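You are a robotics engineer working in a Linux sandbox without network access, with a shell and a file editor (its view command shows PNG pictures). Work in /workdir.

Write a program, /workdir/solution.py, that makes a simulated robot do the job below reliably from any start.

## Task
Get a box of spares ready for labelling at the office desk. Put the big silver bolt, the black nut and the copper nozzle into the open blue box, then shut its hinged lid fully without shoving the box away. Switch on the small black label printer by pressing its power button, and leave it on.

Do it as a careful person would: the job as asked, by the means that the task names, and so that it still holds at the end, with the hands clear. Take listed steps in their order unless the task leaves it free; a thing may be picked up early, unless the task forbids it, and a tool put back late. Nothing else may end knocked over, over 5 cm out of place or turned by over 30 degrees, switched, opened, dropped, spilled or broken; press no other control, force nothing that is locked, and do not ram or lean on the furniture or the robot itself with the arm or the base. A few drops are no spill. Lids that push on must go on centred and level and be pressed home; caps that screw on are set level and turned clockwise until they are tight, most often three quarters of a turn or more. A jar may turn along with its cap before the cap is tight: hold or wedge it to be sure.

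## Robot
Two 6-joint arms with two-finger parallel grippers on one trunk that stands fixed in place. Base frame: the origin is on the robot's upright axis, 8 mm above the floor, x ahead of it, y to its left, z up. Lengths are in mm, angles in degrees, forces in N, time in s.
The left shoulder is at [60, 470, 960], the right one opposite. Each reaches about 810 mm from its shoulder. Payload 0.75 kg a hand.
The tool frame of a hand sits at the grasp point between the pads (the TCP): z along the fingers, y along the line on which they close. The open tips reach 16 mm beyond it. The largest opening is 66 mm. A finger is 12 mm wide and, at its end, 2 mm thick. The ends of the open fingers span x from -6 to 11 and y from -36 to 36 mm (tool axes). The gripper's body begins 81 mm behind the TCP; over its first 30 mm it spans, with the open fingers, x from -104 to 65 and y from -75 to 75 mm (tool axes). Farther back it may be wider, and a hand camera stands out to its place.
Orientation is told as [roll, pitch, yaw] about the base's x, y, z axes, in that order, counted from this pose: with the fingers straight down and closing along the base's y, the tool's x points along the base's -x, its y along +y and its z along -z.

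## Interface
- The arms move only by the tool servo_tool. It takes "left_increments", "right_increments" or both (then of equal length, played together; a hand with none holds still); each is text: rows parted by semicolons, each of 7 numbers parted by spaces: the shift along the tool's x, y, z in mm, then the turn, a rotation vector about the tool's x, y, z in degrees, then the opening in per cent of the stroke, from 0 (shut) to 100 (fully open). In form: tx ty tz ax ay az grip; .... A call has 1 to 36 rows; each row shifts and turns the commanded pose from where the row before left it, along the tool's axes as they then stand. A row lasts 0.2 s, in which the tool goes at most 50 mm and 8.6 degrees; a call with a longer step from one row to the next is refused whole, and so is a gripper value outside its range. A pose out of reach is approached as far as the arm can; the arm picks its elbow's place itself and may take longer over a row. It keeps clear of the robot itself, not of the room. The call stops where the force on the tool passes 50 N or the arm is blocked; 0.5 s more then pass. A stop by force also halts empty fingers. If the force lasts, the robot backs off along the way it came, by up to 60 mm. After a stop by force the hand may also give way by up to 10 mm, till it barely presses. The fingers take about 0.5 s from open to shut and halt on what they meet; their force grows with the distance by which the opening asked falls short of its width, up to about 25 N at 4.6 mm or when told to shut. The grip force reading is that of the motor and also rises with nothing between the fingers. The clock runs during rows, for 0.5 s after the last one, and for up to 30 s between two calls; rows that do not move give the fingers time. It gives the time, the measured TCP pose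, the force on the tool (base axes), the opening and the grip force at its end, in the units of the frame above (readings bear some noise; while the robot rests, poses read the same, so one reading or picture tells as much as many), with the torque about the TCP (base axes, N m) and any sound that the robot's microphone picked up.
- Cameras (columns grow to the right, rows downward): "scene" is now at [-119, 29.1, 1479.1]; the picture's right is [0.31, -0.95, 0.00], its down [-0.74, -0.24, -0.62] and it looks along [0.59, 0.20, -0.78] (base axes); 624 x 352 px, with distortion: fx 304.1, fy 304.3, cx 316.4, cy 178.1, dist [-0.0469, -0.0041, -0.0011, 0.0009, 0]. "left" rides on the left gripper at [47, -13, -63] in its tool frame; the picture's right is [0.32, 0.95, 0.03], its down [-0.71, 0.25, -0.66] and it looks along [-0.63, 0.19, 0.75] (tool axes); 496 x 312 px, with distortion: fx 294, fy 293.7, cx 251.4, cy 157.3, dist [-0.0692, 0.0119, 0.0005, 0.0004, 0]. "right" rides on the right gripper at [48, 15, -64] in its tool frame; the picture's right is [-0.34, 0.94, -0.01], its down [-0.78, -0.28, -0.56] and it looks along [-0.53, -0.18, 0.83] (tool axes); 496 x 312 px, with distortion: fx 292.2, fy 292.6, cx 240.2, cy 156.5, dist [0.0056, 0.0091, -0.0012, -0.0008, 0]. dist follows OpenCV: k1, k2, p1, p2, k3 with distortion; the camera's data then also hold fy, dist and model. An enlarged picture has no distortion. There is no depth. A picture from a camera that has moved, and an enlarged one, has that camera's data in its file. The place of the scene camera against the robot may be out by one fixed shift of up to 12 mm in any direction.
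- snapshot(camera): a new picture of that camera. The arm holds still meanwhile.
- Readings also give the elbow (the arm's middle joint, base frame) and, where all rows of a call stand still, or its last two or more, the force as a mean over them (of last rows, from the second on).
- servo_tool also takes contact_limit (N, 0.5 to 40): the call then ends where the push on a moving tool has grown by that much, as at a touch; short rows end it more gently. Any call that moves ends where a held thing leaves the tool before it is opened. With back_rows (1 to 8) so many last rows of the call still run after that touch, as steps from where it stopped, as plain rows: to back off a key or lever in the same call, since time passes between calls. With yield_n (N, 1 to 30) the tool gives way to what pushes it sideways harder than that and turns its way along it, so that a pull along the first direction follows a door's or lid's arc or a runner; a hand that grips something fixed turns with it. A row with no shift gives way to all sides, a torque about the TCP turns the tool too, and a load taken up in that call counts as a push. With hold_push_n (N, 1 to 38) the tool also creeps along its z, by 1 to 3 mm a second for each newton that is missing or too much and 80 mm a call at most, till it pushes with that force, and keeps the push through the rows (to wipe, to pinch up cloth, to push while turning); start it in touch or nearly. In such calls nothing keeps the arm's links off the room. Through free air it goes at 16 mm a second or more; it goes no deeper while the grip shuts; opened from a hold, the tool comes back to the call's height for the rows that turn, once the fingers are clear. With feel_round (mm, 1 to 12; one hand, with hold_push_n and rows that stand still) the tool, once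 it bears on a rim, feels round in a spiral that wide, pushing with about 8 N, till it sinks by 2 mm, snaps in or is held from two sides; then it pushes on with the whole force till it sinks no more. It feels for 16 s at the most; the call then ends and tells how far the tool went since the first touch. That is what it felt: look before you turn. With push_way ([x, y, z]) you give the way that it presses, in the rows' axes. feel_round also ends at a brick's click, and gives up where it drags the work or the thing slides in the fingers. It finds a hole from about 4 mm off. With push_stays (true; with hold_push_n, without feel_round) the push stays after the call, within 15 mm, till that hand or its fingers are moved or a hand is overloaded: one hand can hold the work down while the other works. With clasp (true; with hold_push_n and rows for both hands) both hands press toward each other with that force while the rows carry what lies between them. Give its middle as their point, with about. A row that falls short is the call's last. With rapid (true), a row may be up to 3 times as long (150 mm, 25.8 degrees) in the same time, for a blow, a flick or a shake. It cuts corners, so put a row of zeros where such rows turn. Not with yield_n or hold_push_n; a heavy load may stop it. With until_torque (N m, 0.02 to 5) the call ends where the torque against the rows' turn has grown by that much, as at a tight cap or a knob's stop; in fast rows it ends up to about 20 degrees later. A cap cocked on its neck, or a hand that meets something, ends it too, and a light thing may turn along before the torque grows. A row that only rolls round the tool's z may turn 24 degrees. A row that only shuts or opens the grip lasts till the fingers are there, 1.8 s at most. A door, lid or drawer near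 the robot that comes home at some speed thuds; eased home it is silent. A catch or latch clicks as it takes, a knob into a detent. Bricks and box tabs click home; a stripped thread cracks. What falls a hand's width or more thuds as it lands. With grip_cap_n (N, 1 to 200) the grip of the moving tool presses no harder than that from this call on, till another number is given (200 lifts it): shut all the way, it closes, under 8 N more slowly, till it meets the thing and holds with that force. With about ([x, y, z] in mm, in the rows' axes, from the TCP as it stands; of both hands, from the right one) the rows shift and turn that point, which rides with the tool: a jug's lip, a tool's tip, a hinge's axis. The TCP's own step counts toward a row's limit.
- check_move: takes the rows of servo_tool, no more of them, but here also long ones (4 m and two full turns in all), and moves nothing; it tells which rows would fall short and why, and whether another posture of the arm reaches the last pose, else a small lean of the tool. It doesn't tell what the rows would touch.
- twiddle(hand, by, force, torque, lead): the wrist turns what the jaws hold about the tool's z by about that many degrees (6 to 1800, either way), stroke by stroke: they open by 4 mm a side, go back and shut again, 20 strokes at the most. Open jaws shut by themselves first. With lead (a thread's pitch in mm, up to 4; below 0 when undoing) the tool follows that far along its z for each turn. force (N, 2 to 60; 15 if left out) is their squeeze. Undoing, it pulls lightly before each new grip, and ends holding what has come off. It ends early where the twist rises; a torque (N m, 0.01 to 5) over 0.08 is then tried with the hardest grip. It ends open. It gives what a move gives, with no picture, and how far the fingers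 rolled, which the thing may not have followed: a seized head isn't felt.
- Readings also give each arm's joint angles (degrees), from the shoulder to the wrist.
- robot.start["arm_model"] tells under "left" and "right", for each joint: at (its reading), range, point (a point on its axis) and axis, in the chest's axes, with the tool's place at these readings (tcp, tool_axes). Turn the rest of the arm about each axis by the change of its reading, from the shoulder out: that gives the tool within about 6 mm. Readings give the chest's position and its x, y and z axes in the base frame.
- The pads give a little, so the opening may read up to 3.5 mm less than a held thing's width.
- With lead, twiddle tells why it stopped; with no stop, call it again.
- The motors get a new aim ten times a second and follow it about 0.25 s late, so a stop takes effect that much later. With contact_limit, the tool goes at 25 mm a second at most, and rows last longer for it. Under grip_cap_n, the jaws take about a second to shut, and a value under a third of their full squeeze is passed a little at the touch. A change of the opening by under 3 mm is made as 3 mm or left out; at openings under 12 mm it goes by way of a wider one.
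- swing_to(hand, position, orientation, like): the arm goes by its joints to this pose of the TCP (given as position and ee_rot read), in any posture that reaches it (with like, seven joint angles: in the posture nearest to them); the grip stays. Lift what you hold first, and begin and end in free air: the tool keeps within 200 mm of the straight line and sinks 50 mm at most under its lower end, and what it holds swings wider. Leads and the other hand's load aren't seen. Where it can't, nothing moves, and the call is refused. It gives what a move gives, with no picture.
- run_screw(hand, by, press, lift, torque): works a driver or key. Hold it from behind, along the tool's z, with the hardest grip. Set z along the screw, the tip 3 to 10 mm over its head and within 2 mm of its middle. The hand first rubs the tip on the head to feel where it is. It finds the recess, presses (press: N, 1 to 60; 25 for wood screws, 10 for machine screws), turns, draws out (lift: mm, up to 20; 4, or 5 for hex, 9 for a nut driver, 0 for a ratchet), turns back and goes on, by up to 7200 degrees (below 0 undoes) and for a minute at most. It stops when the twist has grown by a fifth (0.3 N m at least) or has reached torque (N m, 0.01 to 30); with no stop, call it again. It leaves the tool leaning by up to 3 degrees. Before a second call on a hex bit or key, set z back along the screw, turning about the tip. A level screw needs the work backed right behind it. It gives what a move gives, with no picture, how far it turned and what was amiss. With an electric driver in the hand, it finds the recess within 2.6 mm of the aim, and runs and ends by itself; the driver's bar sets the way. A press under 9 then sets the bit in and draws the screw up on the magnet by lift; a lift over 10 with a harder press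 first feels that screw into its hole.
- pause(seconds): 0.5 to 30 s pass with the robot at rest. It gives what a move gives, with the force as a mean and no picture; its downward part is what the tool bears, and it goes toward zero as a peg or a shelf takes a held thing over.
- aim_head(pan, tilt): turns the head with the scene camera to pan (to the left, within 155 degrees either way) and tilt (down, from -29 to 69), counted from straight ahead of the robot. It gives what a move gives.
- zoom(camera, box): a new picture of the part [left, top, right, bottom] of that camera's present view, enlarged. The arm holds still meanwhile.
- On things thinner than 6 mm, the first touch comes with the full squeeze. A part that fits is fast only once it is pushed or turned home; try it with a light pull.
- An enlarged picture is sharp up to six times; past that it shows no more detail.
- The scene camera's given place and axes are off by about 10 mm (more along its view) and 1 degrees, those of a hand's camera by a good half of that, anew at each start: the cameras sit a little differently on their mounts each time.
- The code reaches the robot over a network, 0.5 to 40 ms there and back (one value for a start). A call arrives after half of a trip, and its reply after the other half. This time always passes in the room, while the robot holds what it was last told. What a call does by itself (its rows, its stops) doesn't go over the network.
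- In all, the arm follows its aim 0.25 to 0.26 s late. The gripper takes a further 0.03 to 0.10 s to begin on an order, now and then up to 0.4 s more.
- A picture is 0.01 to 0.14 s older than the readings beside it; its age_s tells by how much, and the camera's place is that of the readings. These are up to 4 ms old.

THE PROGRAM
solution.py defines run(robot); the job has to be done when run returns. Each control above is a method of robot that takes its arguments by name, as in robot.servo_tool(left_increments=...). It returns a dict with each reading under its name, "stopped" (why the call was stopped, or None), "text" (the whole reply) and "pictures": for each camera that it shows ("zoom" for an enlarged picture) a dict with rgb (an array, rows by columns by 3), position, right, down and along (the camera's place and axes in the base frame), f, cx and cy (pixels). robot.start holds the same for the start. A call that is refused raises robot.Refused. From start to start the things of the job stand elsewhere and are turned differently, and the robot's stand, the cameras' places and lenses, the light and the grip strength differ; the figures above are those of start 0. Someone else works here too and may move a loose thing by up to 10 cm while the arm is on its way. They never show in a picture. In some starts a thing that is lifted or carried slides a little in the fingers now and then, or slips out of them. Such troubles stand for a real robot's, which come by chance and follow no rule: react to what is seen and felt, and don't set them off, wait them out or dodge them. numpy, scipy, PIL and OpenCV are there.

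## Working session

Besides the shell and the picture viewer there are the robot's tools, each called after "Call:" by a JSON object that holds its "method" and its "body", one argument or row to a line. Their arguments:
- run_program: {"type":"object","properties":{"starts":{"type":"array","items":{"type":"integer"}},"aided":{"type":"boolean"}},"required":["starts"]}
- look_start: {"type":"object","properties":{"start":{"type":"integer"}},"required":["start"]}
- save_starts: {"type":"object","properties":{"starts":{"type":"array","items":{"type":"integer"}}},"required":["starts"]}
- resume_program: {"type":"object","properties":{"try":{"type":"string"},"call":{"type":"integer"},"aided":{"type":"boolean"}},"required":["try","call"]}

Start 0 reads:
time_s: 0.0
left_position: [306.4, 178.8, 1088.1]
left_ee_rot: [0.6, 0.4, 0.0]
left_contact_force: [0.3, -0.4, 0.5]
left_ft_torque: [0.0, 0.0, 0.0]
left_grip_width: 66.1
left_finger_force: 0.1
left_joint angles: [49.8, 5.2, 0.0, 78.2, 0.0, 97.4, 49.7]
left_elbow: [116.0, 404.1, 1253.1]
right_position: [285.9, -49.4, 1072.6]
right_ee_rot: [-0.7, 0.4, 0.1]
right_contact_force: [-0.6, -0.2, -0.2]
right_ft_torque: [0.0, 0.02, -0.01]
right_grip_width: 66.1
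right_finger_force: 0.1
right_joint angles: [61.7, 26.9, 0.0, 49.3, 0.1, 104.6, 61.6]
right_elbow: [149.0, -304.0, 1200.9]
chest position: [-0.0, 0.2, 960.1]
chest axes: [[1.0, 0.0, 0.0], [0.0, 1.0, 0.0], [0.0, 0.0, 1.0]]
head pan, tilt: [18.3, 51.4]
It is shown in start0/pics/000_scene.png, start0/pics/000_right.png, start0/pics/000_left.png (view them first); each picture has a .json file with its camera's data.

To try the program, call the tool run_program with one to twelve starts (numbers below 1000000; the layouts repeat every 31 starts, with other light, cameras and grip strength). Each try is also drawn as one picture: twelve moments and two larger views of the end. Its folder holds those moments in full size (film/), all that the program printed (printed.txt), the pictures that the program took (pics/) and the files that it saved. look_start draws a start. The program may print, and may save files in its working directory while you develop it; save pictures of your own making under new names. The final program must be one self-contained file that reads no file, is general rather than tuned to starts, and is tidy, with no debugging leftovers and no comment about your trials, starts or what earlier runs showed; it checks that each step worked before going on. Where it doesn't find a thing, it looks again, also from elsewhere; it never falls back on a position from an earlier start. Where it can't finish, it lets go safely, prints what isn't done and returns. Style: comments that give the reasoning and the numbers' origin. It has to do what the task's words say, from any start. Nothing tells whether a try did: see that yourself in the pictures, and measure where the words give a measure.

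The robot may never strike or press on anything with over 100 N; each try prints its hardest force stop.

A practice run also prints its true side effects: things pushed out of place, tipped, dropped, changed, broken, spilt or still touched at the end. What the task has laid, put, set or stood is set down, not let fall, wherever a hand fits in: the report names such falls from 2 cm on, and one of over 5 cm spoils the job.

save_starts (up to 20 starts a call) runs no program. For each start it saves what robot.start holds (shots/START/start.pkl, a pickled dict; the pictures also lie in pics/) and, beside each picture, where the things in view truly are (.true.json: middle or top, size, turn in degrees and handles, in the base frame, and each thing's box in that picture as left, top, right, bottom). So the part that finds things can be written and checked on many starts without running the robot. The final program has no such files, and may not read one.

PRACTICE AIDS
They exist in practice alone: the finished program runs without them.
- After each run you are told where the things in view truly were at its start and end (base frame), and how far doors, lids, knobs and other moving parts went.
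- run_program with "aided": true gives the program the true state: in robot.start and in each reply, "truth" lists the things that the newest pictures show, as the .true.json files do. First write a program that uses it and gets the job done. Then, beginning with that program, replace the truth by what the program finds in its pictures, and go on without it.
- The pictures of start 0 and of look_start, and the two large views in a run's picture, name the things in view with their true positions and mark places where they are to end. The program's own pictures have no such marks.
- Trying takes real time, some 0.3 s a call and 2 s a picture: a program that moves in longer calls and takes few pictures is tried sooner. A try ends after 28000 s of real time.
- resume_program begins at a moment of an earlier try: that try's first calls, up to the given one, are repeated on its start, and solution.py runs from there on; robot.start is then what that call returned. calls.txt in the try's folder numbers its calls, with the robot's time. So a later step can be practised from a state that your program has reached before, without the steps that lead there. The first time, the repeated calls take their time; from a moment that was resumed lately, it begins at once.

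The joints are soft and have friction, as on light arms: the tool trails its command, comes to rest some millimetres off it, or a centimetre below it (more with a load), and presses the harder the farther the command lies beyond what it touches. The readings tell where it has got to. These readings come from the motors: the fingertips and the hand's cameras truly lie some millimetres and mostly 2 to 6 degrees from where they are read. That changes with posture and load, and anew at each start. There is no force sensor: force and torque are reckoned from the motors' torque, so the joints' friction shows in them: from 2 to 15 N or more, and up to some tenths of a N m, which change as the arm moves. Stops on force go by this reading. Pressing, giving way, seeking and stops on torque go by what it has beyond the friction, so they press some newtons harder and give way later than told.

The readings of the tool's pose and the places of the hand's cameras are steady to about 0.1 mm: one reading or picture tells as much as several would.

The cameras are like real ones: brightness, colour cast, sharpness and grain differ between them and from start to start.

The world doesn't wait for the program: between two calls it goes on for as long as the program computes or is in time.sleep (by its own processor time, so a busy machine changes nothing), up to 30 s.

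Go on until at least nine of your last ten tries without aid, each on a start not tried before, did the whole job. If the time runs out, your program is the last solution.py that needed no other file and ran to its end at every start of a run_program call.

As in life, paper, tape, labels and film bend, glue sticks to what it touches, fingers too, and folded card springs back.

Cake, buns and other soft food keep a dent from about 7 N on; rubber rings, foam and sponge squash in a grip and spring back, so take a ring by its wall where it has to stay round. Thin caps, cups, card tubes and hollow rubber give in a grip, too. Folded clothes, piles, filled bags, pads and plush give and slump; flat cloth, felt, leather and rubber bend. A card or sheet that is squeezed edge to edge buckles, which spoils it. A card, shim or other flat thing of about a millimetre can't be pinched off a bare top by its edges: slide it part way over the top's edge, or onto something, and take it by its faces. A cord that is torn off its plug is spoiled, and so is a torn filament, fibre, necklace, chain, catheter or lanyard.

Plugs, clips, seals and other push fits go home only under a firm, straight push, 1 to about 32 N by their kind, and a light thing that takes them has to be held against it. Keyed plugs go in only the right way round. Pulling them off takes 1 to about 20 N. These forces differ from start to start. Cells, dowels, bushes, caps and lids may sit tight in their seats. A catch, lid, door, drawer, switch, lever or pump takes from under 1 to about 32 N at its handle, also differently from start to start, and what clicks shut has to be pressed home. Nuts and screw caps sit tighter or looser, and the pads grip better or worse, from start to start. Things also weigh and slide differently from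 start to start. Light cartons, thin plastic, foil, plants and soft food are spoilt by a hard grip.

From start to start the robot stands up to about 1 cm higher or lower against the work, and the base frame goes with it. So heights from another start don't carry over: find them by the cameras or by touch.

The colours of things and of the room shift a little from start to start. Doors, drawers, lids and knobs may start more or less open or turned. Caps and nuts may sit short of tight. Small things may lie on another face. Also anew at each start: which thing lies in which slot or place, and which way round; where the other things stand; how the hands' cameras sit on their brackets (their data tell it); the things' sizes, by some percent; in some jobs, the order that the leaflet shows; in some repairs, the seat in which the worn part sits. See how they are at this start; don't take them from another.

```bash
cd /workdir && ls -laR . | head -50 && cat start0/pics/*.json && nproc && free -g && python3 -c "import cv2, numpy, scipy; print(cv2.__version__, numpy.__version__, scipy.__version__)"
```

```text
.:
total 16
drwxr-xr-x  4 agent agent 4096 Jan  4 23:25 .
drwxr-xr-x 22 root  root  4096 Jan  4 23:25 ..
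drwxr-xr-x  2 agent agent 4096 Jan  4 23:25 pics
drwxr-xr-x  3 agent agent 4096 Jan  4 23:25 start0

./pics:
total 8
drwxr-xr-x 2 agent agent 4096 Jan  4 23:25 .
drwxr-xr-x 4 agent agent 4096 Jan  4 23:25 ..

./start0:
total 12
drwxr-xr-x 3 agent agent 4096 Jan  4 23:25 .
drwxr-xr-x 4 agent agent 4096 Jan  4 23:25 ..
drwxr-xr-x 2 agent agent 4096 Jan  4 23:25 pics

./start0/pics:
total 732
drwxr-xr-x 2 agent agent   4096 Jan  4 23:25 .
drwxr-xr-x 3 agent agent   4096 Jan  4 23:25 ..
-rw-r--r-- 1 agent agent    274 Jan  1  1970 000_left.json
-rw-r--r-- 1 agent agent 193370 Jan  1  1970 000_left.png
-rw-r--r-- 1 agent agent    277 Jan  1  1970 000_right.json
-rw-r--r-- 1 agent agent 189801 Jan  1  1970 000_right.png
-rw-r--r-- 1 agent agent    275 Jan  1  1970 000_scene.json
-rw-r--r-- 1 agent agent 338852 Jan  1  1970 000_scene.png
{"position": [260.4, 165.9, 1150.8], "right": [-0.3158, 0.9488, -0.0128], "down": [0.7119, 0.2458, 0.6579], "along": [0.6274, 0.1987, -0.753], "f": 294.0, "cx": 251.4, "cy": 157.3, "fy": 293.7, "dist": [-0.0692, 0.0119, 0.0005, 0.0004, 0], "model": "radial", "age_s": 0.046}{"position": [237.3, -33.6, 1137.1], "right": [0.3369, 0.9415, -0.0077], "down": [0.7838, -0.2758, 0.5563], "along": [0.5217, -0.1935, -0.8309], "f": 292.2, "cx": 240.2, "cy": 156.5, "fy": 292.6, "dist": [0.0056, 0.0091, -0.0012, -0.0008, 0], "model": "radial", "age_s": 0.027}{"position": [-119.0, 29.1, 1479.1], "right": [0.3136, -0.9496, 0.0], "down": [-0.7419, -0.245, -0.6241], "along": [0.5926, 0.1957, -0.7813], "f": 304.1, "cx": 316.4, "cy": 178.1, "fy": 304.3, "dist": [-0.0469, -0.0041, -0.0011, 0.0009, 0], "model": "radial", "age_s": 0.034}2
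               total        used        free      shared  buff/cache   available
Mem:               3           0           3           0           0           3
Swap:              0           0           0
4.12.0 2.3.5 1.16.1
```

View /workdir/start0/pics/000_scene.png

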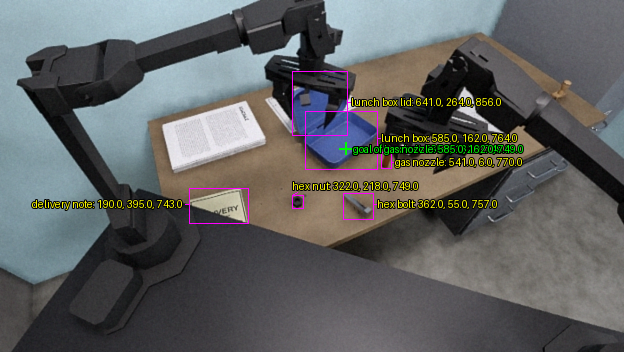

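View /workdir/start0/pics/000_right.png

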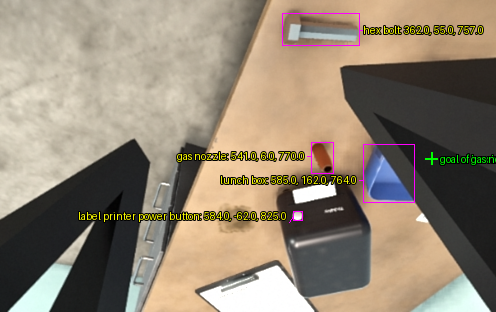

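View /workdir/start0/pics/000_left.png

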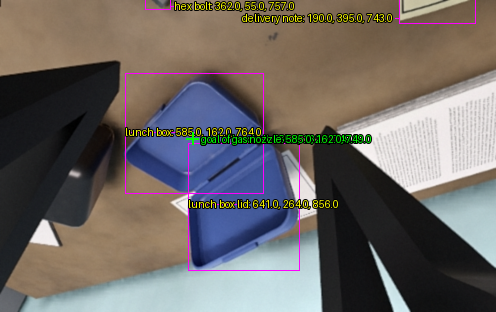

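Call:
{"method": "save_starts", "body": {
  "starts": [0,1,2,3,4,5,6,7,8,9,10,11,12,13,14,15,16,17,18,19]
}}

```text
shots/0: start.pkl, pics/000_scene.true.json, pics/000_right.true.json, pics/000_left.true.json
shots/1: start.pkl, pics/000_scene.true.json, pics/000_right.true.json, pics/000_left.true.json
shots/2: start.pkl, pics/000_scene.true.json, pics/000_right.true.json, pics/000_left.true.json
shots/3: start.pkl, pics/000_scene.true.json, pics/000_right.true.json, pics/000_left.true.json
shots/4: start.pkl, pics/000_scene.true.json, pics/000_right.true.json, pics/000_left.true.json
shots/5: start.pkl, pics/000_scene.true.json, pics/000_right.true.json, pics/000_left.true.json
shots/6: start.pkl, pics/000_scene.true.json, pics/000_right.true.json, pics/000_left.true.json
shots/7: start.pkl, pics/000_scene.true.json, pics/000_right.true.json, pics/000_left.true.json
shots/8: start.pkl, pics/000_scene.true.json, pics/000_right.true.json, pics/000_left.true.json
shots/9: start.pkl, pics/000_scene.true.json, pics/000_right.true.json, pics/000_left.true.json
shots/10: start.pkl, pics/000_scene.true.json, pics/000_right.true.json, pics/000_left.true.json
shots/11: start.pkl, pics/000_scene.true.json, pics/000_right.true.json, pics/000_left.true.json
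shots/12: start.pkl, pics/000_scene.true.json, pics/000_right.true.json, pics/000_left.true.json
shots/13: start.pkl, pics/000_scene.true.json, pics/000_right.true.json, pics/000_left.true.json
shots/14: start.pkl, pics/000_scene.true.json, pics/000_right.true.json, pics/000_left.true.json
shots/15: start.pkl, pics/000_scene.true.json, pics/000_right.true.json, pics/000_left.true.json
shots/16: start.pkl, pics/000_scene.true.json, pics/000_right.true.json, pics/000_left.true.json
shots/17: start.pkl, pics/000_scene.true.json, pics/000_right.true.json, pics/000_left.true.json
shots/18: start.pkl, pics/000_scene.true.json, pics/000_right.true.json, pics/000_left.true.json
shots/19: start.pkl, pics/000_scene.true.json, pics/000_right.true.json, pics/000_left.true.json
```

Call:
{"method": "look_start", "body": {
  "start": 1
}}

```text
time_s: 0.0
left_position: [322.1, 266.8, 1117.4]
left_ee_rot: [0.3, 0.5, -0.1]
left_contact_force: [0.4, -0.1, -0.2]
left_ft_torque: [-0.02, -0.03, 0.01]
left_grip_width: 65.9
left_finger_force: 0.1
left_joint angles: [37.7, -4.0, 0.0, 83.7, 0.1, 100.9, 37.6]
left_elbow: [90.9, 445.9, 1263.0]
right_position: [350.1, -56.9, 1022.7]
right_ee_rot: [-0.6, 0.4, 0.0]
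right_contact_force: [-1.4, -1.2, -1.9]
right_ft_torque: [0.0, -0.02, -0.02]
right_grip_width: 65.9
right_finger_force: 0.0
right_joint angles: [54.9, 32.2, 0.0, 50.2, 0.0, 98.5, 54.9]
right_elbow: [181.0, -297.9, 1181.8]
chest position: [0.0, 0.1, 960.0]
chest axes: [[1.0, -0.0003, 0.0], [0.0003, 1.0, 0.0], [0.0, 0.0, 1.0]]
head pan, tilt: [-15.6, 59.0]
pictures: runs/002_start1/pics/000_scene.png, runs/002_start1/pics/000_right.png, runs/002_start1/pics/000_left.png
```

Call:
{"method": "save_starts", "body": {
  "starts": [20,21,22,23,24,25,26,27,28,29,30]
}}

```text
shots/20: start.pkl, pics/000_scene.true.json, pics/000_right.true.json, pics/000_left.true.json
shots/21: start.pkl, pics/000_scene.true.json, pics/000_right.true.json, pics/000_left.true.json
shots/22: start.pkl, pics/000_scene.true.json, pics/000_right.true.json, pics/000_left.true.json
shots/23: start.pkl, pics/000_scene.true.json, pics/000_right.true.json, pics/000_left.true.json
shots/24: start.pkl, pics/000_scene.true.json, pics/000_right.true.json, pics/000_left.true.json
shots/25: start.pkl, pics/000_scene.true.json, pics/000_right.true.json, pics/000_left.true.json
shots/26: start.pkl, pics/000_scene.true.json, pics/000_right.true.json, pics/000_left.true.json
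shots/27: start.pkl, pics/000_scene.true.json, pics/000_right.true.json, pics/000_left.true.json
shots/28: start.pkl, pics/000_scene.true.json, pics/000_right.true.json, pics/000_left.true.json
shots/29: start.pkl, pics/000_scene.true.json, pics/000_right.true.json, pics/000_left.true.json
shots/30: start.pkl, pics/000_scene.true.json, pics/000_right.true.json, pics/000_left.true.json
```

```bash
cd /workdir && cat shots/0/pics/000_scene.true.json; echo; cat shots/0/pics/000_right.true.json; echo; python3 -c "
import pickle
d=pickle.load(open('shots/0/start.pkl','rb'))
for k,v in d.items():
    if k=='pictures':
        for c,p in v.items(): print(c,{a:(b if a!='rgb' else b.shape) for a,b in p.items()})
    else: print(k,':',v)
"
```

```text
{"time_s": 0.0, "things": [{"name": "hex bolt", "centre": [362.0, 55.0, 757.0], "size": [91.0, 32.0, 31.0], "yaw": 60.0, "tilt": 0, "foot_top_z": [742.0, 773.0], "box": [343, 193, 373, 219]}, {"name": "lunch box", "centre": [585.0, 162.0, 764.0], "size": [219.0, 144.0, 45.0], "yaw": -29.0, "tilt": 0, "foot_top_z": [742.0, 787.0], "box": [305, 111, 377, 169]}, {"name": "hex nut", "centre": [322.0, 218.0, 749.0], "size": [32.0, 28.0, 15.0], "yaw": -108.0, "tilt": 0, "foot_top_z": [742.0, 757.0], "box": [292, 195, 303, 208]}, {"name": "gas nozzle", "centre": [541.0, 6.0, 770.0], "size": [22.0, 22.0, 56.0], "yaw": -118.0, "tilt": 0, "foot_top_z": [742.0, 798.0], "box": [381, 152, 391, 168]}, {"name": "lunch box lid", "centre": [641.0, 264.0, 856.0], "handles": [[642.0, 266.0, 931.0]], "moves": "turns", "axis": [-0.88, 0.48, 0.0], "pivot": [620.0, 227.0, 788.0], "now": 105.0, "shut_open": [0.0, 105.0], "box": [292, 71, 347, 135]}, {"name": "label printer power button", "centre": [584.0, -62.0, 825.0], "handles": [[582.0, -61.0, 825.0]],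 "moves": "slides", "axis": [0.98, -0.18, 0.0], "now": -0.0, "shut_open": [0.0, 2.0]}, {"name": "delivery note", "centre": [190.0, 395.0, 743.0], "corners": [[148.0, 273.0, 742.0], [318.0, 396.0, 742.0], [232.0, 516.0, 742.0], [62.0, 393.0, 742.0]], "top_z": 744.0, "own_corners": [[62.0, 393.0, 742.0], [148.0, 273.0, 742.0], [318.0, 396.0, 742.0], [232.0, 516.0, 742.0]], "lies_open": 1.0, "box": [189, 188, 248, 223]}]}
{"time_s": 0.0, "things": [{"name": "hex bolt", "centre": [362.0, 55.0, 757.0], "size": [91.0, 32.0, 31.0], "yaw": 60.0, "tilt": 0, "foot_top_z": [742.0, 773.0], "box": [282, 13, 359, 45]}, {"name": "lunch box", "centre": [585.0, 162.0, 764.0], "size": [219.0, 144.0, 45.0], "yaw": -29.0, "tilt": 0, "foot_top_z": [742.0, 787.0], "box": [363, 144, 414, 202]}, {"name": "hex nut", "centre": [322.0, 218.0, 749.0], "size": [32.0, 28.0, 15.0], "yaw": -108.0, "tilt": 0, "foot_top_z": [742.0, 757.0]}, {"name": "gas nozzle", "centre": [541.0, 6.0, 770.0], "size": [22.0, 22.0, 56.0], "yaw": -118.0, "tilt": 0, "foot_top_z": [742.0, 798.0], "box": [311, 142, 333, 173]}, {"name": "lunch box lid", "centre": [641.0, 264.0, 856.0], "handles": [[642.0, 266.0, 931.0]], "moves": "turns", "axis": [-0.88, 0.48, 0.0], "pivot": [620.0, 227.0, 788.0], "now": 105.0, "shut_open": [0.0, 105.0]}, {"name": "label printer power button", "centre": [584.0, -62.0, 825.0], "handles": [[582.0, -61.0, 825.0]], "moves": "slides", "axis": [0.98, -0.18, 0.0], "now": -0.0, "shut_open": [0.0, 2.0], "box": [293, 211, 302, 220]}, {"name": "delivery note", "centre": [190.0, 395.0, 743.0], "corners": [[148.0, 273.0, 742.0], [318.0, 396.0, 742.0], [232.0, 516.0, 742.0], [62.0, 393.0, 742.0]], "top_z": 744.0, "own_corners": [[62.0, 393.0, 742.0], [148.0, 273.0, 742.0], [318.0, 396.0, 742.0], [232.0, 516.0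, 742.0]], "lies_open": 1.0}]}
stopped : None
text : time_s: 0.0
left_position: [306.4, 178.8, 1088.1]
left_ee_rot: [0.6, 0.4, 0.0]
left_contact_force: [0.3, -0.4, 0.5]
left_ft_torque: [0.0, 0.0, 0.0]
left_grip_width: 66.1
left_finger_force: 0.1
left_joint angles: [49.8, 5.2, 0.0, 78.2, 0.0, 97.4, 49.7]
left_elbow: [116.0, 404.1, 1253.1]
right_position: [285.9, -49.4, 1072.6]
right_ee_rot: [-0.7, 0.4, 0.1]
right_contact_force: [-0.6, -0.2, -0.2]
right_ft_torque: [0.0, 0.02, -0.01]
right_grip_width: 66.1
right_finger_force: 0.1
right_joint angles: [61.7, 26.9, 0.0, 49.3, 0.1, 104.6, 61.6]
right_elbow: [149.0, -304.0, 1200.9]
chest position: [-0.0, 0.2, 960.1]
chest axes: [[1.0, 0.0, 0.0], [0.0, 1.0, 0.0], [0.0, 0.0, 1.0]]
head pan, tilt: [18.3, 51.4]
time_s : 0.0
left_position : [306.4, 178.8, 1088.1]
left_ee_rot : [0.6, 0.4, 0.0]
left_contact_force : [0.3, -0.4, 0.5]
left_ft_torque : [0.0, 0.0, 0.0]
left_grip_width : 66.1
left_finger_force : 0.1
left_joint angles : [49.8, 5.2, 0.0, 78.2, 0.0, 97.4, 49.7]
left_elbow : [116.0, 404.1, 1253.1]
right_position : [285.9, -49.4, 1072.6]
right_ee_rot : [-0.7, 0.4, 0.1]
right_contact_force : [-0.6, -0.2, -0.2]
right_ft_torque : [0.0, 0.02, -0.01]
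right_grip_width : 66.1
right_finger_force : 0.1
right_joint angles : [61.7, 26.9, 0.0, 49.3, 0.1, 104.6, 61.6]
right_elbow : [149.0, -304.0, 1200.9]
chest position : [-0.0, 0.2, 960.1]
chest axes : [[1.0, 0.0, 0.0], [0.0, 1.0, 0.0], [0.0, 0.0, 1.0]]
head pan, tilt : [18.3, 51.4]
scene {'position': array([-119. ,   29.1, 1479.1]), 'right': array([ 0.3136, -0.9496,  0.    ]), 'down': array([-0.7419, -0.245 , -0.6241]), 'along': array([ 0.5926,  0.1957, -0.7813]), 'f': 304.1, 'cx': 316.4, 'cy': 178.1, 'fy': 304.3, 'dist': array([-0.0469, -0.0041, -0.0011,  0.0009,  0.    ]), 'model': 'radial', 'age_s': 0.034, 'rgb': (352, 624, 3)}
right {'position': array([ 237.3,  -33.6, 1137.1]), 'right': array([ 0.3369,  0.9415, -0.0077]), 'down': array([ 0.7838, -0.2758,  0.5563]), 'along': array([ 0.5217, -0.1935, -0.8309]), 'f': 292.2, 'cx': 240.2, 'cy': 156.5, 'fy': 292.6, 'dist': array([ 0.0056,  0.0091, -0.0012, -0.0008,  0.    ]), 'model': 'radial', 'age_s': 0.027, 'rgb': (312, 496, 3)}
left {'position': array([ 260.4,  165.9, 1150.8]), 'right': array([-0.3158,  0.9488, -0.0128]), 'down': array([0.7119, 0.2458, 0.6579]), 'along': array([ 0.6274,  0.1987, -0.753 ]), 'f': 294.0, 'cx': 251.4, 'cy': 157.3, 'fy': 293.7, 'dist': array([-0.0692,  0.0119,  0.0005,  0.0004,  0.    ]), 'model': 'radial', 'age_s': 0.046, 'rgb': (312, 496, 3)}
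arm_model : {'left': {'at': [49.78, 5.17, 0.0, 78.23, -0.03, 97.4, 49.74], 'range': [[-175.0, 175.0], [-104.0, 70.0], [0.0, 0.0], [2.0, 178.0], [-175.0, 175.0], [-105.0, 126.0], [-175.0, 175.0]], 'point': [[60.0, 470.0, -48.0], [60.0, 470.0, 0.0], [60.0, 470.0, 0.0], [115.8, 404.1, 293.4], [244.0, 252.3, 316.4], [308.2, 176.5, 327.9], [307.3, 177.6, 223.1]], 'axis': [[0.0, 0.0, -1.0], [0.7636, 0.6457, 0.0], [0.0, 0.0, 0.0], [0.7636, 0.6457, 0.0], [-0.6414, 0.7586, -0.1149], [0.7636, 0.6457, 0.0006], [0.0086, -0.0111, 0.9999]], 'slides': [False, False, False, False, False, False, False], 'tcp': [306.5, 178.7, 128.1], 'tool_axes': [[-1.0, -0.0002, 0.0078], [-0.0002, 0.9999, 0.0111], [-0.0078, 0.0111, -0.9999]]}, 'right': {'at': [61.73, 26.9, 0.0, 49.27, 0.09, 104.62, 61.63], 'range': [[-175.0, 175.0], [-104.0, 70.0], [0.0, 0.0], [2.0, 178.0], [-175.0, 175.0], [-105.0, 126.0], [-175.0, 175.0]], 'point': [[60.0, -470.0, -48.1], [60.0, -470.0, 0.0], [60.0, -470.0, 0.0], [149.4, -303.7, 240.6], [241.4, -132.6, 288.4], [287.4, -47.1, 312.3], [286.5, -48.3, 207.6]], 'axis': [[0.0, 0.0, 1.0], [-0.8808, 0.4736, 0.0], [0.0, 0.0, 0.0], [-0.8808, 0.4736, 0.0], [0.4598, 0.8552, 0.239], [-0.8809, 0.4732, 0.0015], [-0.0079, -0.0114, -0.9999]], 'slides': [False, False, False, False, False, False, False], 'tcp': [285.9, -49.4, 112.6], 'tool_axes': [[-1.0, -0.0014, 0.0071], [-0.0015, 0.9999, -0.0114], [-0.0071, -0.0114, -0.9999]]}}
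```

```bash
cd /workdir && mkdir -p dev && cat > dev/summ.py <<'E'
import json,pickle,numpy as np
for s in range(31):
    T={}
    for c in ['scene','left','right']:
        for t in json.load(open(f'shots/{s}/pics/000_{c}.true.json'))['things']:
            T.setdefault(t['name'],t)
    d=pickle.load(open(f'shots/{s}/start.pkl','rb'))
    print('---',s,d['left_position'],d['right_position'],d['head pan, tilt'])
    for n,t in T.items():
        print('   ',n,{k:v for k,v in t.items() if k not in('name','box','corners','own_corners','moves')})
E
python3 dev/summ.py > dev/summ.txt; grep -v "delivery" dev/summ.txt | sed "s/\.0//g; s/'//g" | cut -c1-190 | head -130
python3 -c "
from PIL import Image
for k in range(3):
    W=Image.new('RGB',(624*3,352*4))
    for i in range(12):
        s=k*12+i
        if s>30: break
        W.paste(Image.open(f'/workdir/shots/{s}/pics/000_scene.png'),((i%3)*624,(i//3)*352))
    W.save(f'/workdir/dev/m{k}.png')
"
```

```text
--- 0 [306.4, 178.8, 1088.1] [285.9, -49.4, 1072.6] [18.3, 51.4]
    hex bolt {centre: [362, 55, 757], size: [91, 32, 31], yaw: 60, tilt: 0, foot_top_z: [742, 773]}
    lunch box {centre: [585, 162, 764], size: [219, 144, 45], yaw: -29, tilt: 0, foot_top_z: [742, 787]}
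    hex nut {centre: [322, 218, 749], size: [32, 28, 15], yaw: -108, tilt: 0, foot_top_z: [742, 757]}
    gas nozzle {centre: [541, 6, 770], size: [22, 22, 56], yaw: -118, tilt: 0, foot_top_z: [742, 798]}
    lunch box lid {centre: [641, 264, 856], handles: [[642, 266, 931]], axis: [-0.88, 0.48, 0], pivot: [620, 227, 788], now: 105, shut_open: [0, 105]}
    label printer power button {centre: [584, -62, 825], handles: [[582, -61, 825]], axis: [0.98, -0.18, 0], now: -0, shut_open: [0, 2]}
--- 1 [322.1, 266.8, 1117.4] [350.1, -56.9, 1022.7] [-15.6, 59]
    hex bolt {centre: [372, 42, 759], size: [99, 35, 33], yaw: -127, tilt: 0, foot_top_z: [742, 775]}
    lunch box {centre: [490, 217, 763], size: [205, 134, 42], yaw: 137, tilt: 0, foot_top_z: [742, 784]}
    hex nut {centre: [352, 296, 750], size: [35, 31, 17], yaw: 171, tilt: 0, foot_top_z: [742, 759]}
    gas nozzle {centre: [470, 83, 770], size: [23, 23, 56], yaw: -111, tilt: 0, foot_top_z: [742, 798]}
    lunch box lid {centre: [416, 137, 849], handles: [[414, 136, 918]], axis: [0.74, -0.68, 0], pivot: [443, 166, 785], now: 105, shut_open: [0, 105]}
    label printer power button {centre: [624, -161, 825], handles: [[622, -162, 825]], axis: [0.77, 0.63, 0], now: -0, shut_open: [0, 2]}
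    label printer {centre: [669, -79, 807], size: [130, 170, 130], yaw: -51, tilt: 0, foot_top_z: [742, 872]}
--- 2 [348.4, 397.5, 1100.2] [289.9, -5.2, 1033.7] [-3.6, 46.9]
    hex bolt {centre: [275, 171, 768], size: [91, 32, 31], yaw: 78, tilt: 0, foot_top_z: [753, 784]}
    lunch box {centre: [503, 226, 774], size: [205, 135, 42], yaw: -73, tilt: 0, foot_top_z: [753, 795]}
    hex nut {centre: [264, 279, 760], size: [32, 28, 15], yaw: 172, tilt: 0, foot_top_z: [753, 768]}
    gas nozzle {centre: [438, 31, 783], size: [21, 21, 61], yaw: 82, tilt: 0, foot_top_z: [753, 814]}
    lunch box lid {centre: [608, 257, 860], handles: [[610, 257, 930]], axis: [-0.28, 0.96, 0], pivot: [570, 245, 796], now: 105, shut_open: [0, 105]}
    label printer power button {centre: [547, 6, 836], handles: [[545, 7, 836]], axis: [0.89, -0.46, 0], now: -0, shut_open: [0, 2]}
    stack of paper {centre: [398, 619, 765], size: [215, 302, 24], yaw: -130, tilt: 0, foot_top_z: [753, 777]}
    label printer {centre: [640, -3, 818], size: [130, 170, 130], yaw: -117, tilt: 0, foot_top_z: [753, 883]}
--- 3 [351.6, 226.5, 1033] [279.2, -79.9, 1092] [4.5, 43.7]
    hex bolt {centre: [454, -10, 772], size: [98, 34, 33], yaw: -62, tilt: 0, foot_top_z: [755, 788]}
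    lunch box {centre: [597, 156, 775], size: [199, 131, 41], yaw: -166, tilt: 0, foot_top_z: [755, 796]}
    hex nut {centre: [303, 218, 763], size: [32, 28, 15], yaw: 168, tilt: 0, foot_top_z: [755, 770]}
    gas nozzle {centre: [513, -53, 784], size: [21, 21, 59], yaw: -133, tilt: 0, foot_top_z: [755, 814]}
    lunch box lid {centre: [624, 54, 859], handles: [[624, 52, 927]], axis: [0.97, 0.25, 0], pivot: [614, 91, 797], now: 105, shut_open: [0, 105]}
    label printer power button {centre: [738, -244, 838], handles: [[737, -246, 838]], axis: [0.59, 0.81, 0], now: -0, shut_open: [0, 2]}
--- 4 [395.5, 469.5, 1035.7] [289, -336.5, 1162] [-46.8, 55.9]
    hex bolt {centre: [289, -146, 763], size: [96, 34, 32], yaw: 54, tilt: 0, foot_top_z: [747, 780]}
    lunch box {centre: [468, -337, 770], size: [225, 148, 46], yaw: 179, tilt: 0, foot_top_z: [747, 793]}
    hex nut {centre: [385, -30, 755], size: [31, 27, 15], yaw: -132, tilt: 0, foot_top_z: [747, 762]}
    gas nozzle {centre: [236, -410, 778], size: [21, 21, 60], yaw: -104, tilt: 0, foot_top_z: [747, 808]}
    lunch box lid {centre: [467, -457, 865], handles: [[467, -459, 941]], axis: [1, -01, 0], pivot: [468, -413, 795], now: 105, shut_open: [0, 105]}
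    label printer {centre: [308, -600, 812], size: [130, 170, 130], yaw: -89, tilt: 0, foot_top_z: [747, 877]}
--- 5 [324.3, 264.3, 1104.6] [288.3, -34.8, 1084.5] [-1, 58]
    hex bolt {centre: [470, -16, 771], size: [86, 30, 29], yaw: 133, tilt: 0, foot_top_z: [756, 785]}
    lunch box {centre: [462, 229, 777], size: [200, 132, 41], yaw: 122, tilt: 0, foot_top_z: [756, 797]}
    hex nut {centre: [424, 61, 764], size: [33, 29, 16], yaw: 81, tilt: 0, foot_top_z: [756, 772]}
    gas nozzle {centre: [517, 80, 788], size: [23, 23, 64], yaw: -38, tilt: 0, foot_top_z: [756, 821]}
    lunch box lid {centre: [372, 172, 861], handles: [[370, 171, 929]], axis: [0.53, -0.85, 0], pivot: [405, 193, 799], now: 105, shut_open: [0, 105]}
    label printer power button {centre: [667, -161, 839], handles: [[665, -162, 839]], axis: [0.96, 0.26, 0], now: -0, shut_open: [0, 2]}
--- 6 [350.2, 483.6, 1131.9] [290.1, 0.5, 1048.4] [10.6, 47.8]
    hex bolt {centre: [362, 172, 769], size: [98, 34, 33], yaw: -167, tilt: 0, foot_top_z: [752, 785]}
    lunch box {centre: [453, 313, 775], size: [224, 147, 46], yaw: -30, tilt: 0, foot_top_z: [752, 798]}
    hex nut {centre: [290, 359, 760], size: [31, 27, 15], yaw: 103, tilt: 0, foot_top_z: [752, 767]}
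    gas nozzle {centre: [492, 16, 783], size: [24, 24, 62], yaw: 35, tilt: 0, foot_top_z: [752, 814]}
    lunch box lid {centre: [512, 416, 869], handles: [[514, 418, 945]], axis: [-0.87, 0.5, 0], pivot: [491, 378, 800], now: 105, shut_open: [0, 105]}
    label printer power button {centre: [528, -85, 835], handles: [[527, -85, 835]], axis: [1, -08, 0], now: -0, shut_open: [0, 2]}
    label printer {centre: [618, -57, 817], size: [130, 170, 130], yaw: -95, tilt: 0, foot_top_z: [752, 882]}
    stack of paper {centre: [446, 631, 764], size: [215, 302, 24], yaw: -132, tilt: 0, foot_top_z: [752, 776]}
--- 7 [334.8, 317.2, 1084.8] [290.2, 7.7, 1046.2] [3.5, 60.3]
    hex bolt {centre: [287, 162, 764], size: [86, 30, 29], yaw: -120, tilt: 0, foot_top_z: [750, 779]}
    lunch box {centre: [511, 258, 770], size: [194, 127, 40], yaw: 37, tilt: 0, foot_top_z: [750, 790]}
    hex nut {centre: [268, 239, 758], size: [36, 31, 17], yaw: 89, tilt: 0, foot_top_z: [750, 767]}
    gas nozzle {centre: [498, 10, 779], size: [21, 21, 58], yaw: 52, tilt: 0, foot_top_z: [750, 808]}
    lunch box lid {centre: [449, 340, 851], handles: [[448, 342, 917]], axis: [-0.8, -0.6, 0], pivot: [472, 310, 791], now: 105, shut_open: [0, 105]}
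    label printer power button {centre: [615, -130, 833], handles: [[614, -131, 833]], axis: [0.88, 0.47, 0], now: -0, shut_open: [0, 2]}
--- 8 [292.2, 342.4, 1082.5] [289.8, 5.4, 1035.3] [43.2, 31.6]
    hex bolt {centre: [523, 539, 776], size: [97, 34, 33], yaw: 14, tilt: 0, foot_top_z: [759, 792]}
    lunch box {centre: [621, 679, 780], size: [200, 132, 41], yaw: -106, tilt: 0, foot_top_z: [759, 800]}
    hex nut {centre: [390, 666, 767], size: [33, 28, 15], yaw: 149, tilt: 0, foot_top_z: [759, 775]}
    gas nozzle {centre: [597, 483, 791], size: [22, 22, 63], yaw: 83, tilt: 0, foot_top_z: [759, 822]}
    lunch box lid {centre: [723, 649, 864], handles: [[725, 649, 932]], axis: [0.28, 0.96, 0], pivot: [686, 660, 802], now: 105, shut_open: [0, 105]}
    label printer power button {centre: [640, 310, 842], handles: [[638, 310, 842]], axis: [0.99, 0.1, 0], now: -0, shut_open: [0, 2]}
--- 9 [415.5, 333.1, 1059.7] [353.7, -17.4, 1018.5] [-8, 60.2]
    hex bolt {centre: [321, 137, 759], size: [93, 32, 31], yaw: -138, tilt: 0, foot_top_z: [743, 775]}
    lunch box {centre: [395, 248, 764], size: [199, 131, 41], yaw: 155, tilt: 0, foot_top_z: [743, 784]}
    hex nut {centre: [376, 84, 751], size: [32, 28, 15], yaw: 27, tilt: 0, foot_top_z: [743, 759]}
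    gas nozzle {centre: [477, 57, 773], size: [22, 22, 58], yaw: 178, tilt: 0, foot_top_z: [743, 802]}
    lunch box lid {centre: [349, 152, 848], handles: [[348, 151, 915]], axis: [0.9, -0.43, 0], pivot: [366, 187, 786], now: 105, shut_open: [0, 105]}
    label printer power button {centre: [630, -145, 827], handles: [[629, -146, 827]], axis: [0.92, 0.38, 0], now: -0, shut_open: [0, 2]}
    stack of paper {centre: [415, 563, 755], size: [215, 302, 24], yaw: -128, tilt: 0, foot_top_z: [743, 767]}
    label printer {centre: [698, -79, 808], size: [130, 170, 130], yaw: -68, tilt: 0, foot_top_z: [743, 873]}
    shop drawing {centre: [723, 409, 744], top_z: 745, lies_open: 1}
--- 10 [290.4, 7.5, 1034.4] [271.5, -227.7, 1158.8] [-14.6, 35.8]
    hex bolt {centre: [423, -86, 757], size: [91, 32, 31], yaw: 18, tilt: 0, foot_top_z: [742, 772]}
    lunch box {centre: [571, -267, 764], size: [219, 144, 45], yaw: -43, tilt: 0, foot_top_z: [742, 786]}
    hex nut {centre: [544, -27, 750], size: [35, 30, 16], yaw: 160, tilt: 0, foot_top_z: [742, 758]}
    gas nozzle {centre: [400, -195, 773], size: [21, 21, 64], yaw: 144, tilt: 0, foot_top_z: [742, 805]}
    lunch box lid {centre: [651, -181, 856], handles: [[652, -179, 930]], axis: [-0.74, 0.68, 0], pivot: [622, -212, 788], now: 105, shut_open: [0, 105]}
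    label printer power button {centre: [454, -396, 825], handles: [[454, -394, 825]], axis: [-0.17, -0.99, 0], now: -0, shut_open: [0, 2]}
--- 11 [278.1, 220.7, 1131.3] [335.9, -113.1, 1048.1] [16.8, 45.6]
    hex bolt {centre: [446, 4, 770], size: [95, 33, 32], yaw: -58, tilt: 0, foot_top_z: [754, 786]}
    lunch box {centre: [651, 184, 776], size: [220, 145, 45], yaw: -44, tilt: 0, foot_top_z: [754, 799]}
    hex nut {centre: [382, 182, 762], size: [33, 29, 16], yaw: 108, tilt: 0, foot_top_z: [754, 769]}
    gas nozzle {centre: [569, 61, 785], size: [20, 20, 63], yaw: 83, tilt: 0, foot_top_z: [754, 817]}
    lunch box lid {centre: [732, 268, 869], handles: [[734, 270, 943]], axis: [-0.72, 0.7, 0], pivot: [702, 238, 800], now: 105, shut_open: [0, 105]}
    label printer power button {centre: [728, -176, 837], handles: [[726, -176, 837]], axis: [0.99, -0.1, 0], now: -0, shut_open: [0, 2]}
--- 12 [290.3, 4.7, 1042.9] [362, -305, 1119.7] [-14.7, 46.5]
    hex bolt {centre: [343, -102, 770], size: [87, 30, 29], yaw: -2, tilt: 0, foot_top_z: [756, 785]}
    lunch box {centre: [590, -220, 778], size: [212, 139, 43], yaw: 102, tilt: 0, foot_top_z: [756, 799]}
    hex nut {centre: [450, 8, 763], size: [32, 28, 15], yaw: 100, tilt: 0, foot_top_z: [756, 771]}
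    gas nozzle {centre: [344, -253, 785], size: [21, 21, 58], yaw: 141, tilt: 0, foot_top_z: [756, 814]}
    lunch box lid {centre: [479, -244, 867], handles: [[478, -244, 938]], axis: [0.21, -0.98, 0], pivot: [520, -235, 801], now: 105, shut_open: [0, 105]}
    label printer power button {centre: [416, -430, 839], handles: [[416, -429, 839]], axis: [-07, -1, 0], now: -0, shut_open: [0, 2]}
    label printer {centre: [445, -520, 821], size: [130, 170, 130], yaw: 176, tilt: 0, foot_top_z: [756, 886]}
--- 13 [332.8, 254.1, 1085.9] [279.5, -78.2, 1049.9] [3.5, 42.5]
    hex bolt {centre: [411, 21, 772], size: [99, 35, 33], yaw: 0, tilt: 0, foot_top_z: [755, 789]}
    lunch box {centre: [612, 186, 778], size: [220, 145, 45], yaw: 48, tilt: 0, foot_top_z: [755, 801]}
    hex nut {centre: [301, 180, 764], size: [35, 30, 16], yaw: 51, tilt: 0, foot_top_z: [755, 772]}
    gas nozzle {centre: [535, -42, 786], size: [23, 23, 61], yaw: 81, tilt: 0, foot_top_z: [755, 816]}
    lunch box lid {centre: [525, 264, 871], handles: [[523, 265, 945]], axis: [-0.66, -0.75, 0], pivot: [557, 235, 802], now: 105, shut_open: [0, 105]}
    label printer power button {centre: [666, -179, 839], handles: [[665, -179, 839]], axis: [0.97, 0.23, 0], now: -0, shut_open: [0, 2]}
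--- 14 [290.5, 203, 1132.6] [284.7, -59.4, 1061.8] [8, 54]
    hex bolt {centre: [374, 71, 764], size: [90, 32, 30], yaw: 99, tilt: 0, foot_top_z: [749, 779]}
    lunch box {centre: [570, 199, 769], size: [198, 130, 41], yaw: 37, tilt: 0, foot_top_z: [749, 790]}
    hex nut {centre: [275, 232, 757], size: [34, 29, 16], yaw: 53, tilt: 0, foot_top_z: [749, 765]}
    gas nozzle {centre: [480, -37, 777], size: [22, 22, 56], yaw: 151, tilt: 0, foot_top_z: [749, 805]}
    lunch box lid {centre: [507, 284, 853], handles: [[505, 285, 920]], axis: [-0.8, -0.6, 0], pivot: [530, 253, 791], now: 105, shut_open: [0, 105]}
    label printer power button {centre: [684, -113, 832], handles: [[683, -114, 832]], axis: [0.73, 0.68, 0], now: -0, shut_open: [0, 2]}
--- 15 [308.6, 470, 1071.2] [289.3, 13.5, 1038.5] [38.1, 43.8]
    hex bolt {centre: [264, 730, 775], size: [96, 34, 32], yaw: 130, tilt: 0, foot_top_z: [759, 791]}
    lunch box {centre: [170, 950, 780], size: [204, 134, 42], yaw: 173, tilt: 0, foot_top_z: [759, 801]}
    hex nut {centre: [154, 776, 767], size: [35, 30, 16], yaw: 36, tilt: 0, foot_top_z: [759, 775]}
    gas nozzle {centre: [344, 886, 789], size: [21, 21, 59], yaw: 74, tilt: 0, foot_top_z: [759, 818]}
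    lunch box lid {centre: [157, 842, 866], handles: [[156, 840, 935]], axis: [0.99, -0.12, 0], pivot: [161, 881, 802], now: 105, shut_open: [0, 105]}
--- 16 [417.9, 330.1, 1078.1] [351.8, -38.8, 1024.4] [-7.9, 60.3]
    hex bolt {centre: [369, 2, 765], size: [89, 31, 30], yaw: -67, tilt: 0, foot_top_z: [750, 780]}
    lunch box {centre: [498, 174, 770], size: [197, 130, 40], yaw: 153, tilt: 0, foot_top_z: [750, 790]}
    hex nut {centre: [282, 235, 758], size: [36, 31, 17], yaw: -85, tilt: 0, foot_top_z: [750, 767]}
    gas nozzle {centre: [436, -11, 781], size: [24, 24, 62], yaw: 45, tilt: 0, foot_top_z: [750, 812]}
    lunch box lid {centre: [450, 81, 853], handles: [[449, 79, 920]], axis: [0.89, -0.46, 0], pivot: [467, 115, 792], now: 105, shut_open: [0, 105]}
    label printer power button {centre: [584, -70, 833], handles: [[582, -70, 833]], axis: [0.98, -0.21, 0], now: -0, shut_open: [0, 2]}
    label printer {centre: [676, -54, 815], size: [130, 170, 130], yaw: -102, tilt: 0, foot_top_z: [750, 880]}
    stack of paper {centre: [470, 574, 762], size: [215, 302, 24], yaw: -135, tilt: 0, foot_top_z: [750, 774]}
--- 17 [395.1, 470.6, 1036.1] [328.1, -424, 1149.9] [-44.7, 46.2]
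```

View /workdir/dev/m0.png

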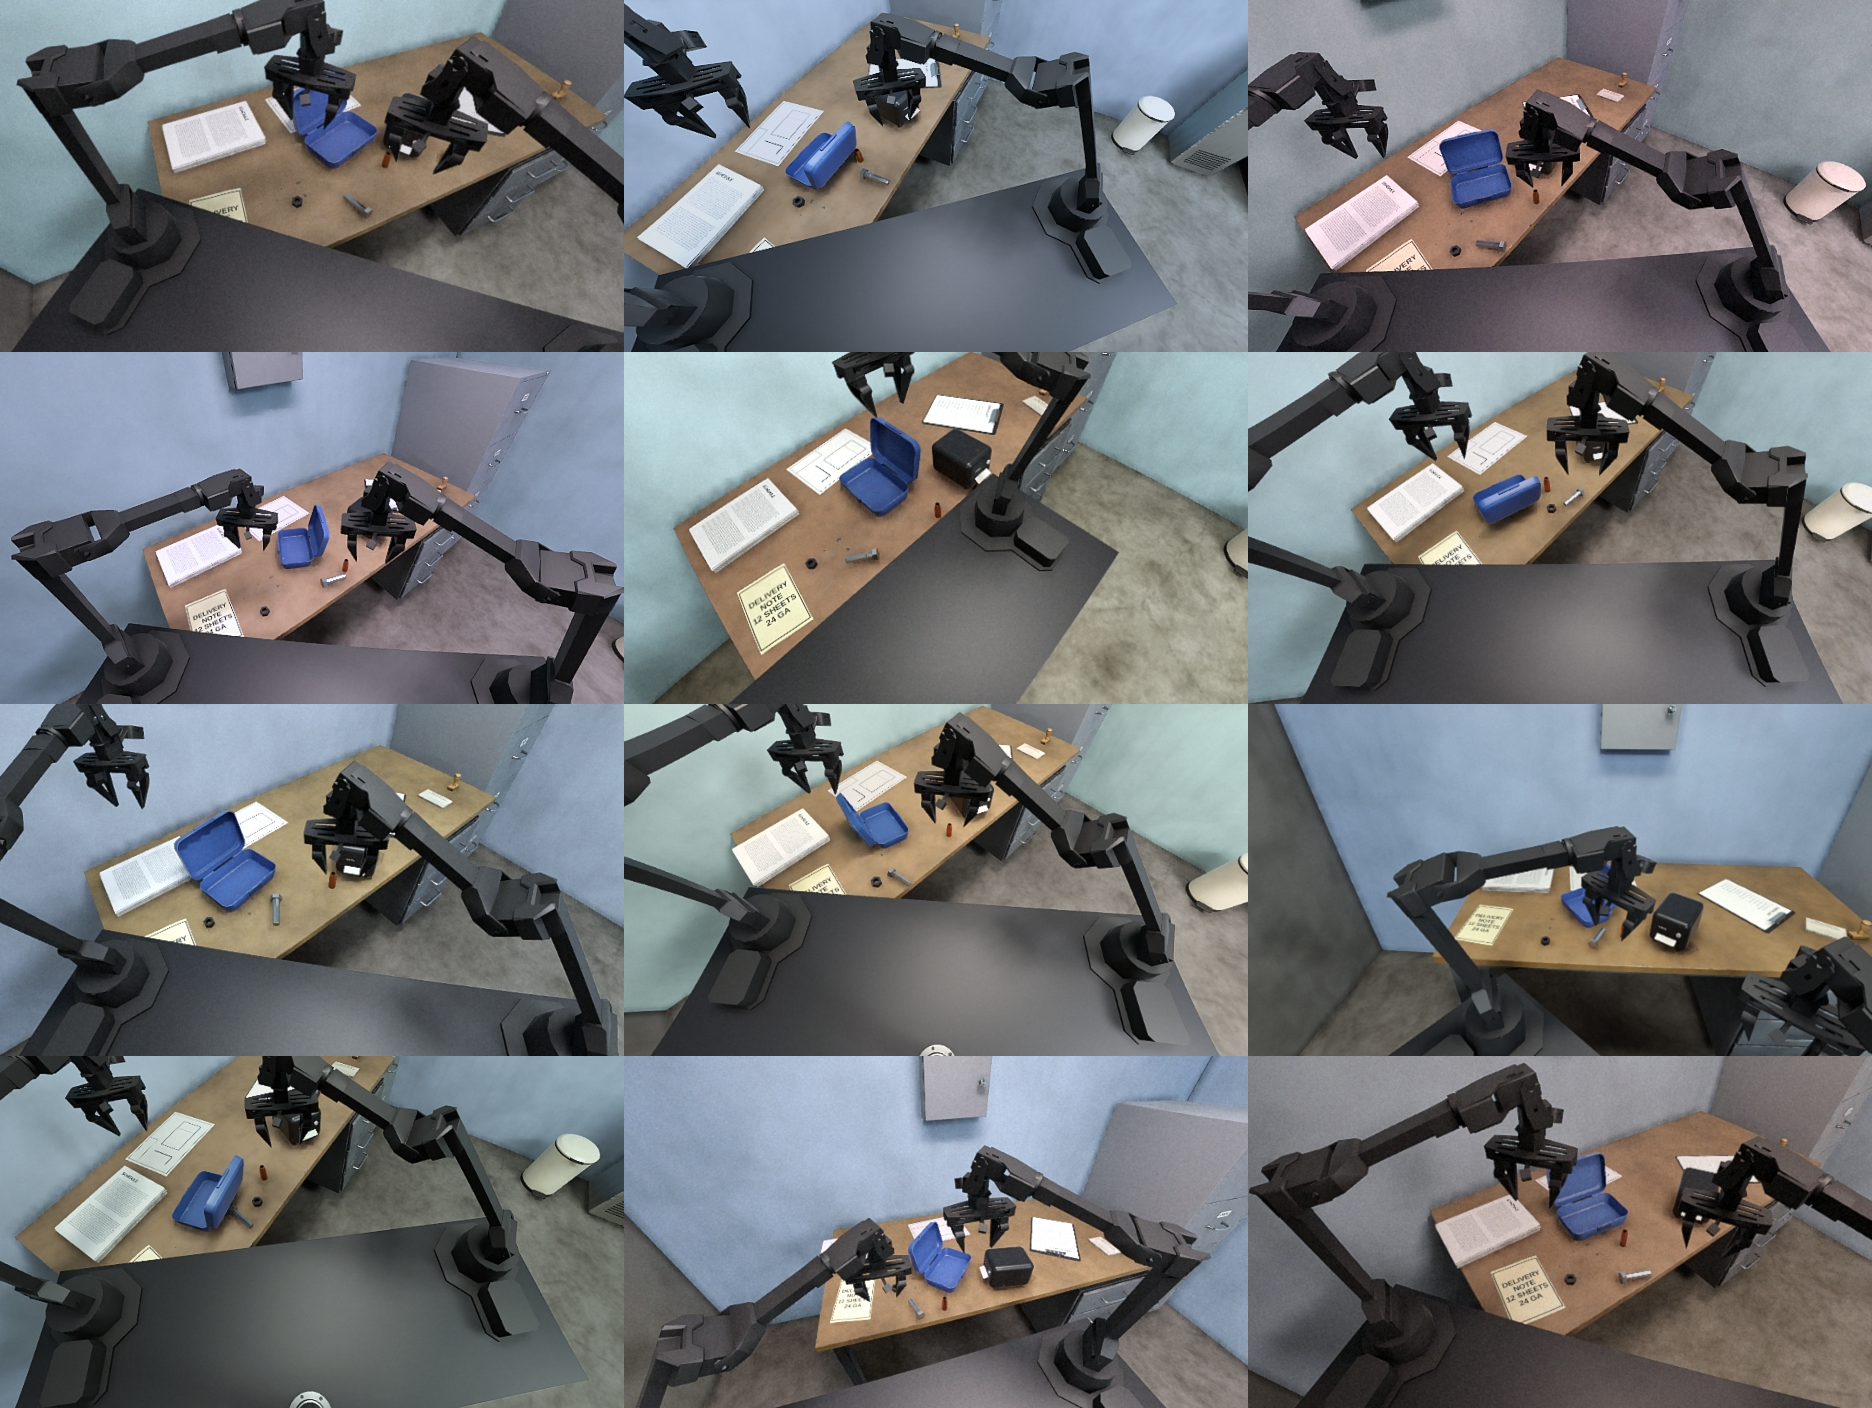

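```bash
cd /workdir && cat > dev/summ2.py <<'E'
import json,pickle,numpy as np
for s in range(31):
    T={}
    for c in ['scene','left','right']:
        for t in json.load(open(f'shots/{s}/pics/000_{c}.true.json'))['things']:
            T.setdefault(t['name'],t)
    def f(n):
        t=T.get(n)
        if not t: return n[-4:]+' ?'
        if 'yaw' in t: return f"{n[-4:]} {t['centre'][0]:.0f},{t['centre'][1]:.0f} y{t['yaw']:.0f}"+(f" tilt{t['tilt']}" if t['tilt'] else '')
        return f"{n[-4:]} {t['centre'][0]:.0f},{t['centre'][1]:.0f} a{np.degrees(np.arctan2(t['axis'][1],t['axis'][0])):.0f} n{t['now']:.0f}"
    print(s,' | '.join(f(n) for n in ['hex bolt','hex nut','gas nozzle','lunch box','lunch box lid','label printer power button']), T['lunch box']['size'],T['lunch box']['foot_top_z'][0])
E
python3 dev/summ2.py | tail -15
```

```text
16 bolt 369,2 y-67 |  nut 282,235 y-85 | zzle 436,-11 y45 |  box 498,174 y153 |  lid 450,81 a-27 n105 | tton 584,-70 a-12 n-0 [197.0, 130.0, 40.0] 750.0
17 bolt 579,-370 y-87 |  nut 682,-344 y-39 | zzle 440,-574 y-95 |  box 638,-609 y106 |  lid 525,-640 a-74 n105 | tton ? [220.0, 145.0, 45.0] 759.0
18 bolt 389,120 y-41 |  nut 260,262 y163 | zzle 536,176 y171 |  box 471,282 y70 |  lid 362,322 a-110 n105 | tton ? [218.0, 143.0, 45.0] 757.0
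19 bolt 463,533 y158 |  nut 438,752 y49 | zzle 566,440 y-136 |  box 589,685 y-108 |  lid 697,651 a72 n105 | tton 666,450 a-31 n-0 [213.0, 140.0, 44.0] 758.0
20 bolt 459,96 y-118 |  nut 365,151 y140 | zzle 555,15 y56 |  box 610,158 y-36 |  lid 672,243 a144 n105 | tton 678,-152 a-47 n-0 [198.0, 130.0, 41.0] 753.0
21 bolt 305,168 y-13 |  nut 267,285 y-68 | zzle 467,70 y-175 |  box 492,257 y-141 |  lid 560,174 a39 n105 | tton 650,-170 a46 n-0 [201.0, 132.0, 41.0] 742.0
22 bolt 355,634 y159 |  nut 267,739 y74 | zzle 438,548 y43 |  box 528,716 y50 |  lid 443,788 a-130 n105 | tton 641,475 a31 n-0 [209.0, 138.0, 43.0] 759.0
23 bolt 203,-606 y-95 |  nut 415,-528 y-126 | zzle 182,-731 y16 |  box 424,-756 y-141 |  lid 491,-840 a39 n105 | tton ? [202.0, 133.0, 41.0] 759.0
24 bolt 509,-119 y-132 |  nut 304,124 y177 | zzle 580,-201 y-122 |  box 591,53 y-63 |  lid 694,105 a117 n105 | tton 711,-237 a4 n-0 [217.0, 143.0, 44.0] 748.0
25 bolt 489,502 y-19 |  nut 403,544 y162 | zzle 630,517 y140 |  box 541,636 y-16 |  lid 571,741 a164 n105 | tton 763,344 a5 n-0 [205.0, 135.0, 42.0] 759.0
26 bolt 440,119 y141 |  nut 303,242 y89 | zzle 483,154 y-126 |  box 467,365 y-180 |  lid 467,252 a0 n105 | tton 608,80 a-58 n-0 [212.0, 140.0, 44.0] 743.0
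27 bolt 356,146 y11 |  nut 363,292 y157 | zzle 402,85 y112 |  box 602,148 y-85 |  lid 722,159 a95 n105 | tton 597,-190 a13 n-0 [225.0, 148.0, 46.0] 740.0
28 bolt 441,0 y-172 |  nut 374,99 y-93 | zzle 555,20 y-17 |  box 526,242 y24 |  lid 485,337 a-157 n105 | tton 578,-202 a-13 n-0 [195.0, 128.0, 40.0] 750.0
29 bolt 340,44 y166 |  nut 325,141 y-147 | zzle 493,-16 y98 |  box 558,147 y-153 |  lid 608,46 a27 n105 | tton 663,-201 a2 n-0 [213.0, 140.0, 44.0] 747.0
30 bolt 381,71 y3 |  nut 313,163 y20 | zzle 501,3 y4 |  box 541,179 y-116 |  lid 647,126 a64 n105 | tton ? [221.0, 146.0, 45.0] 741.0
```

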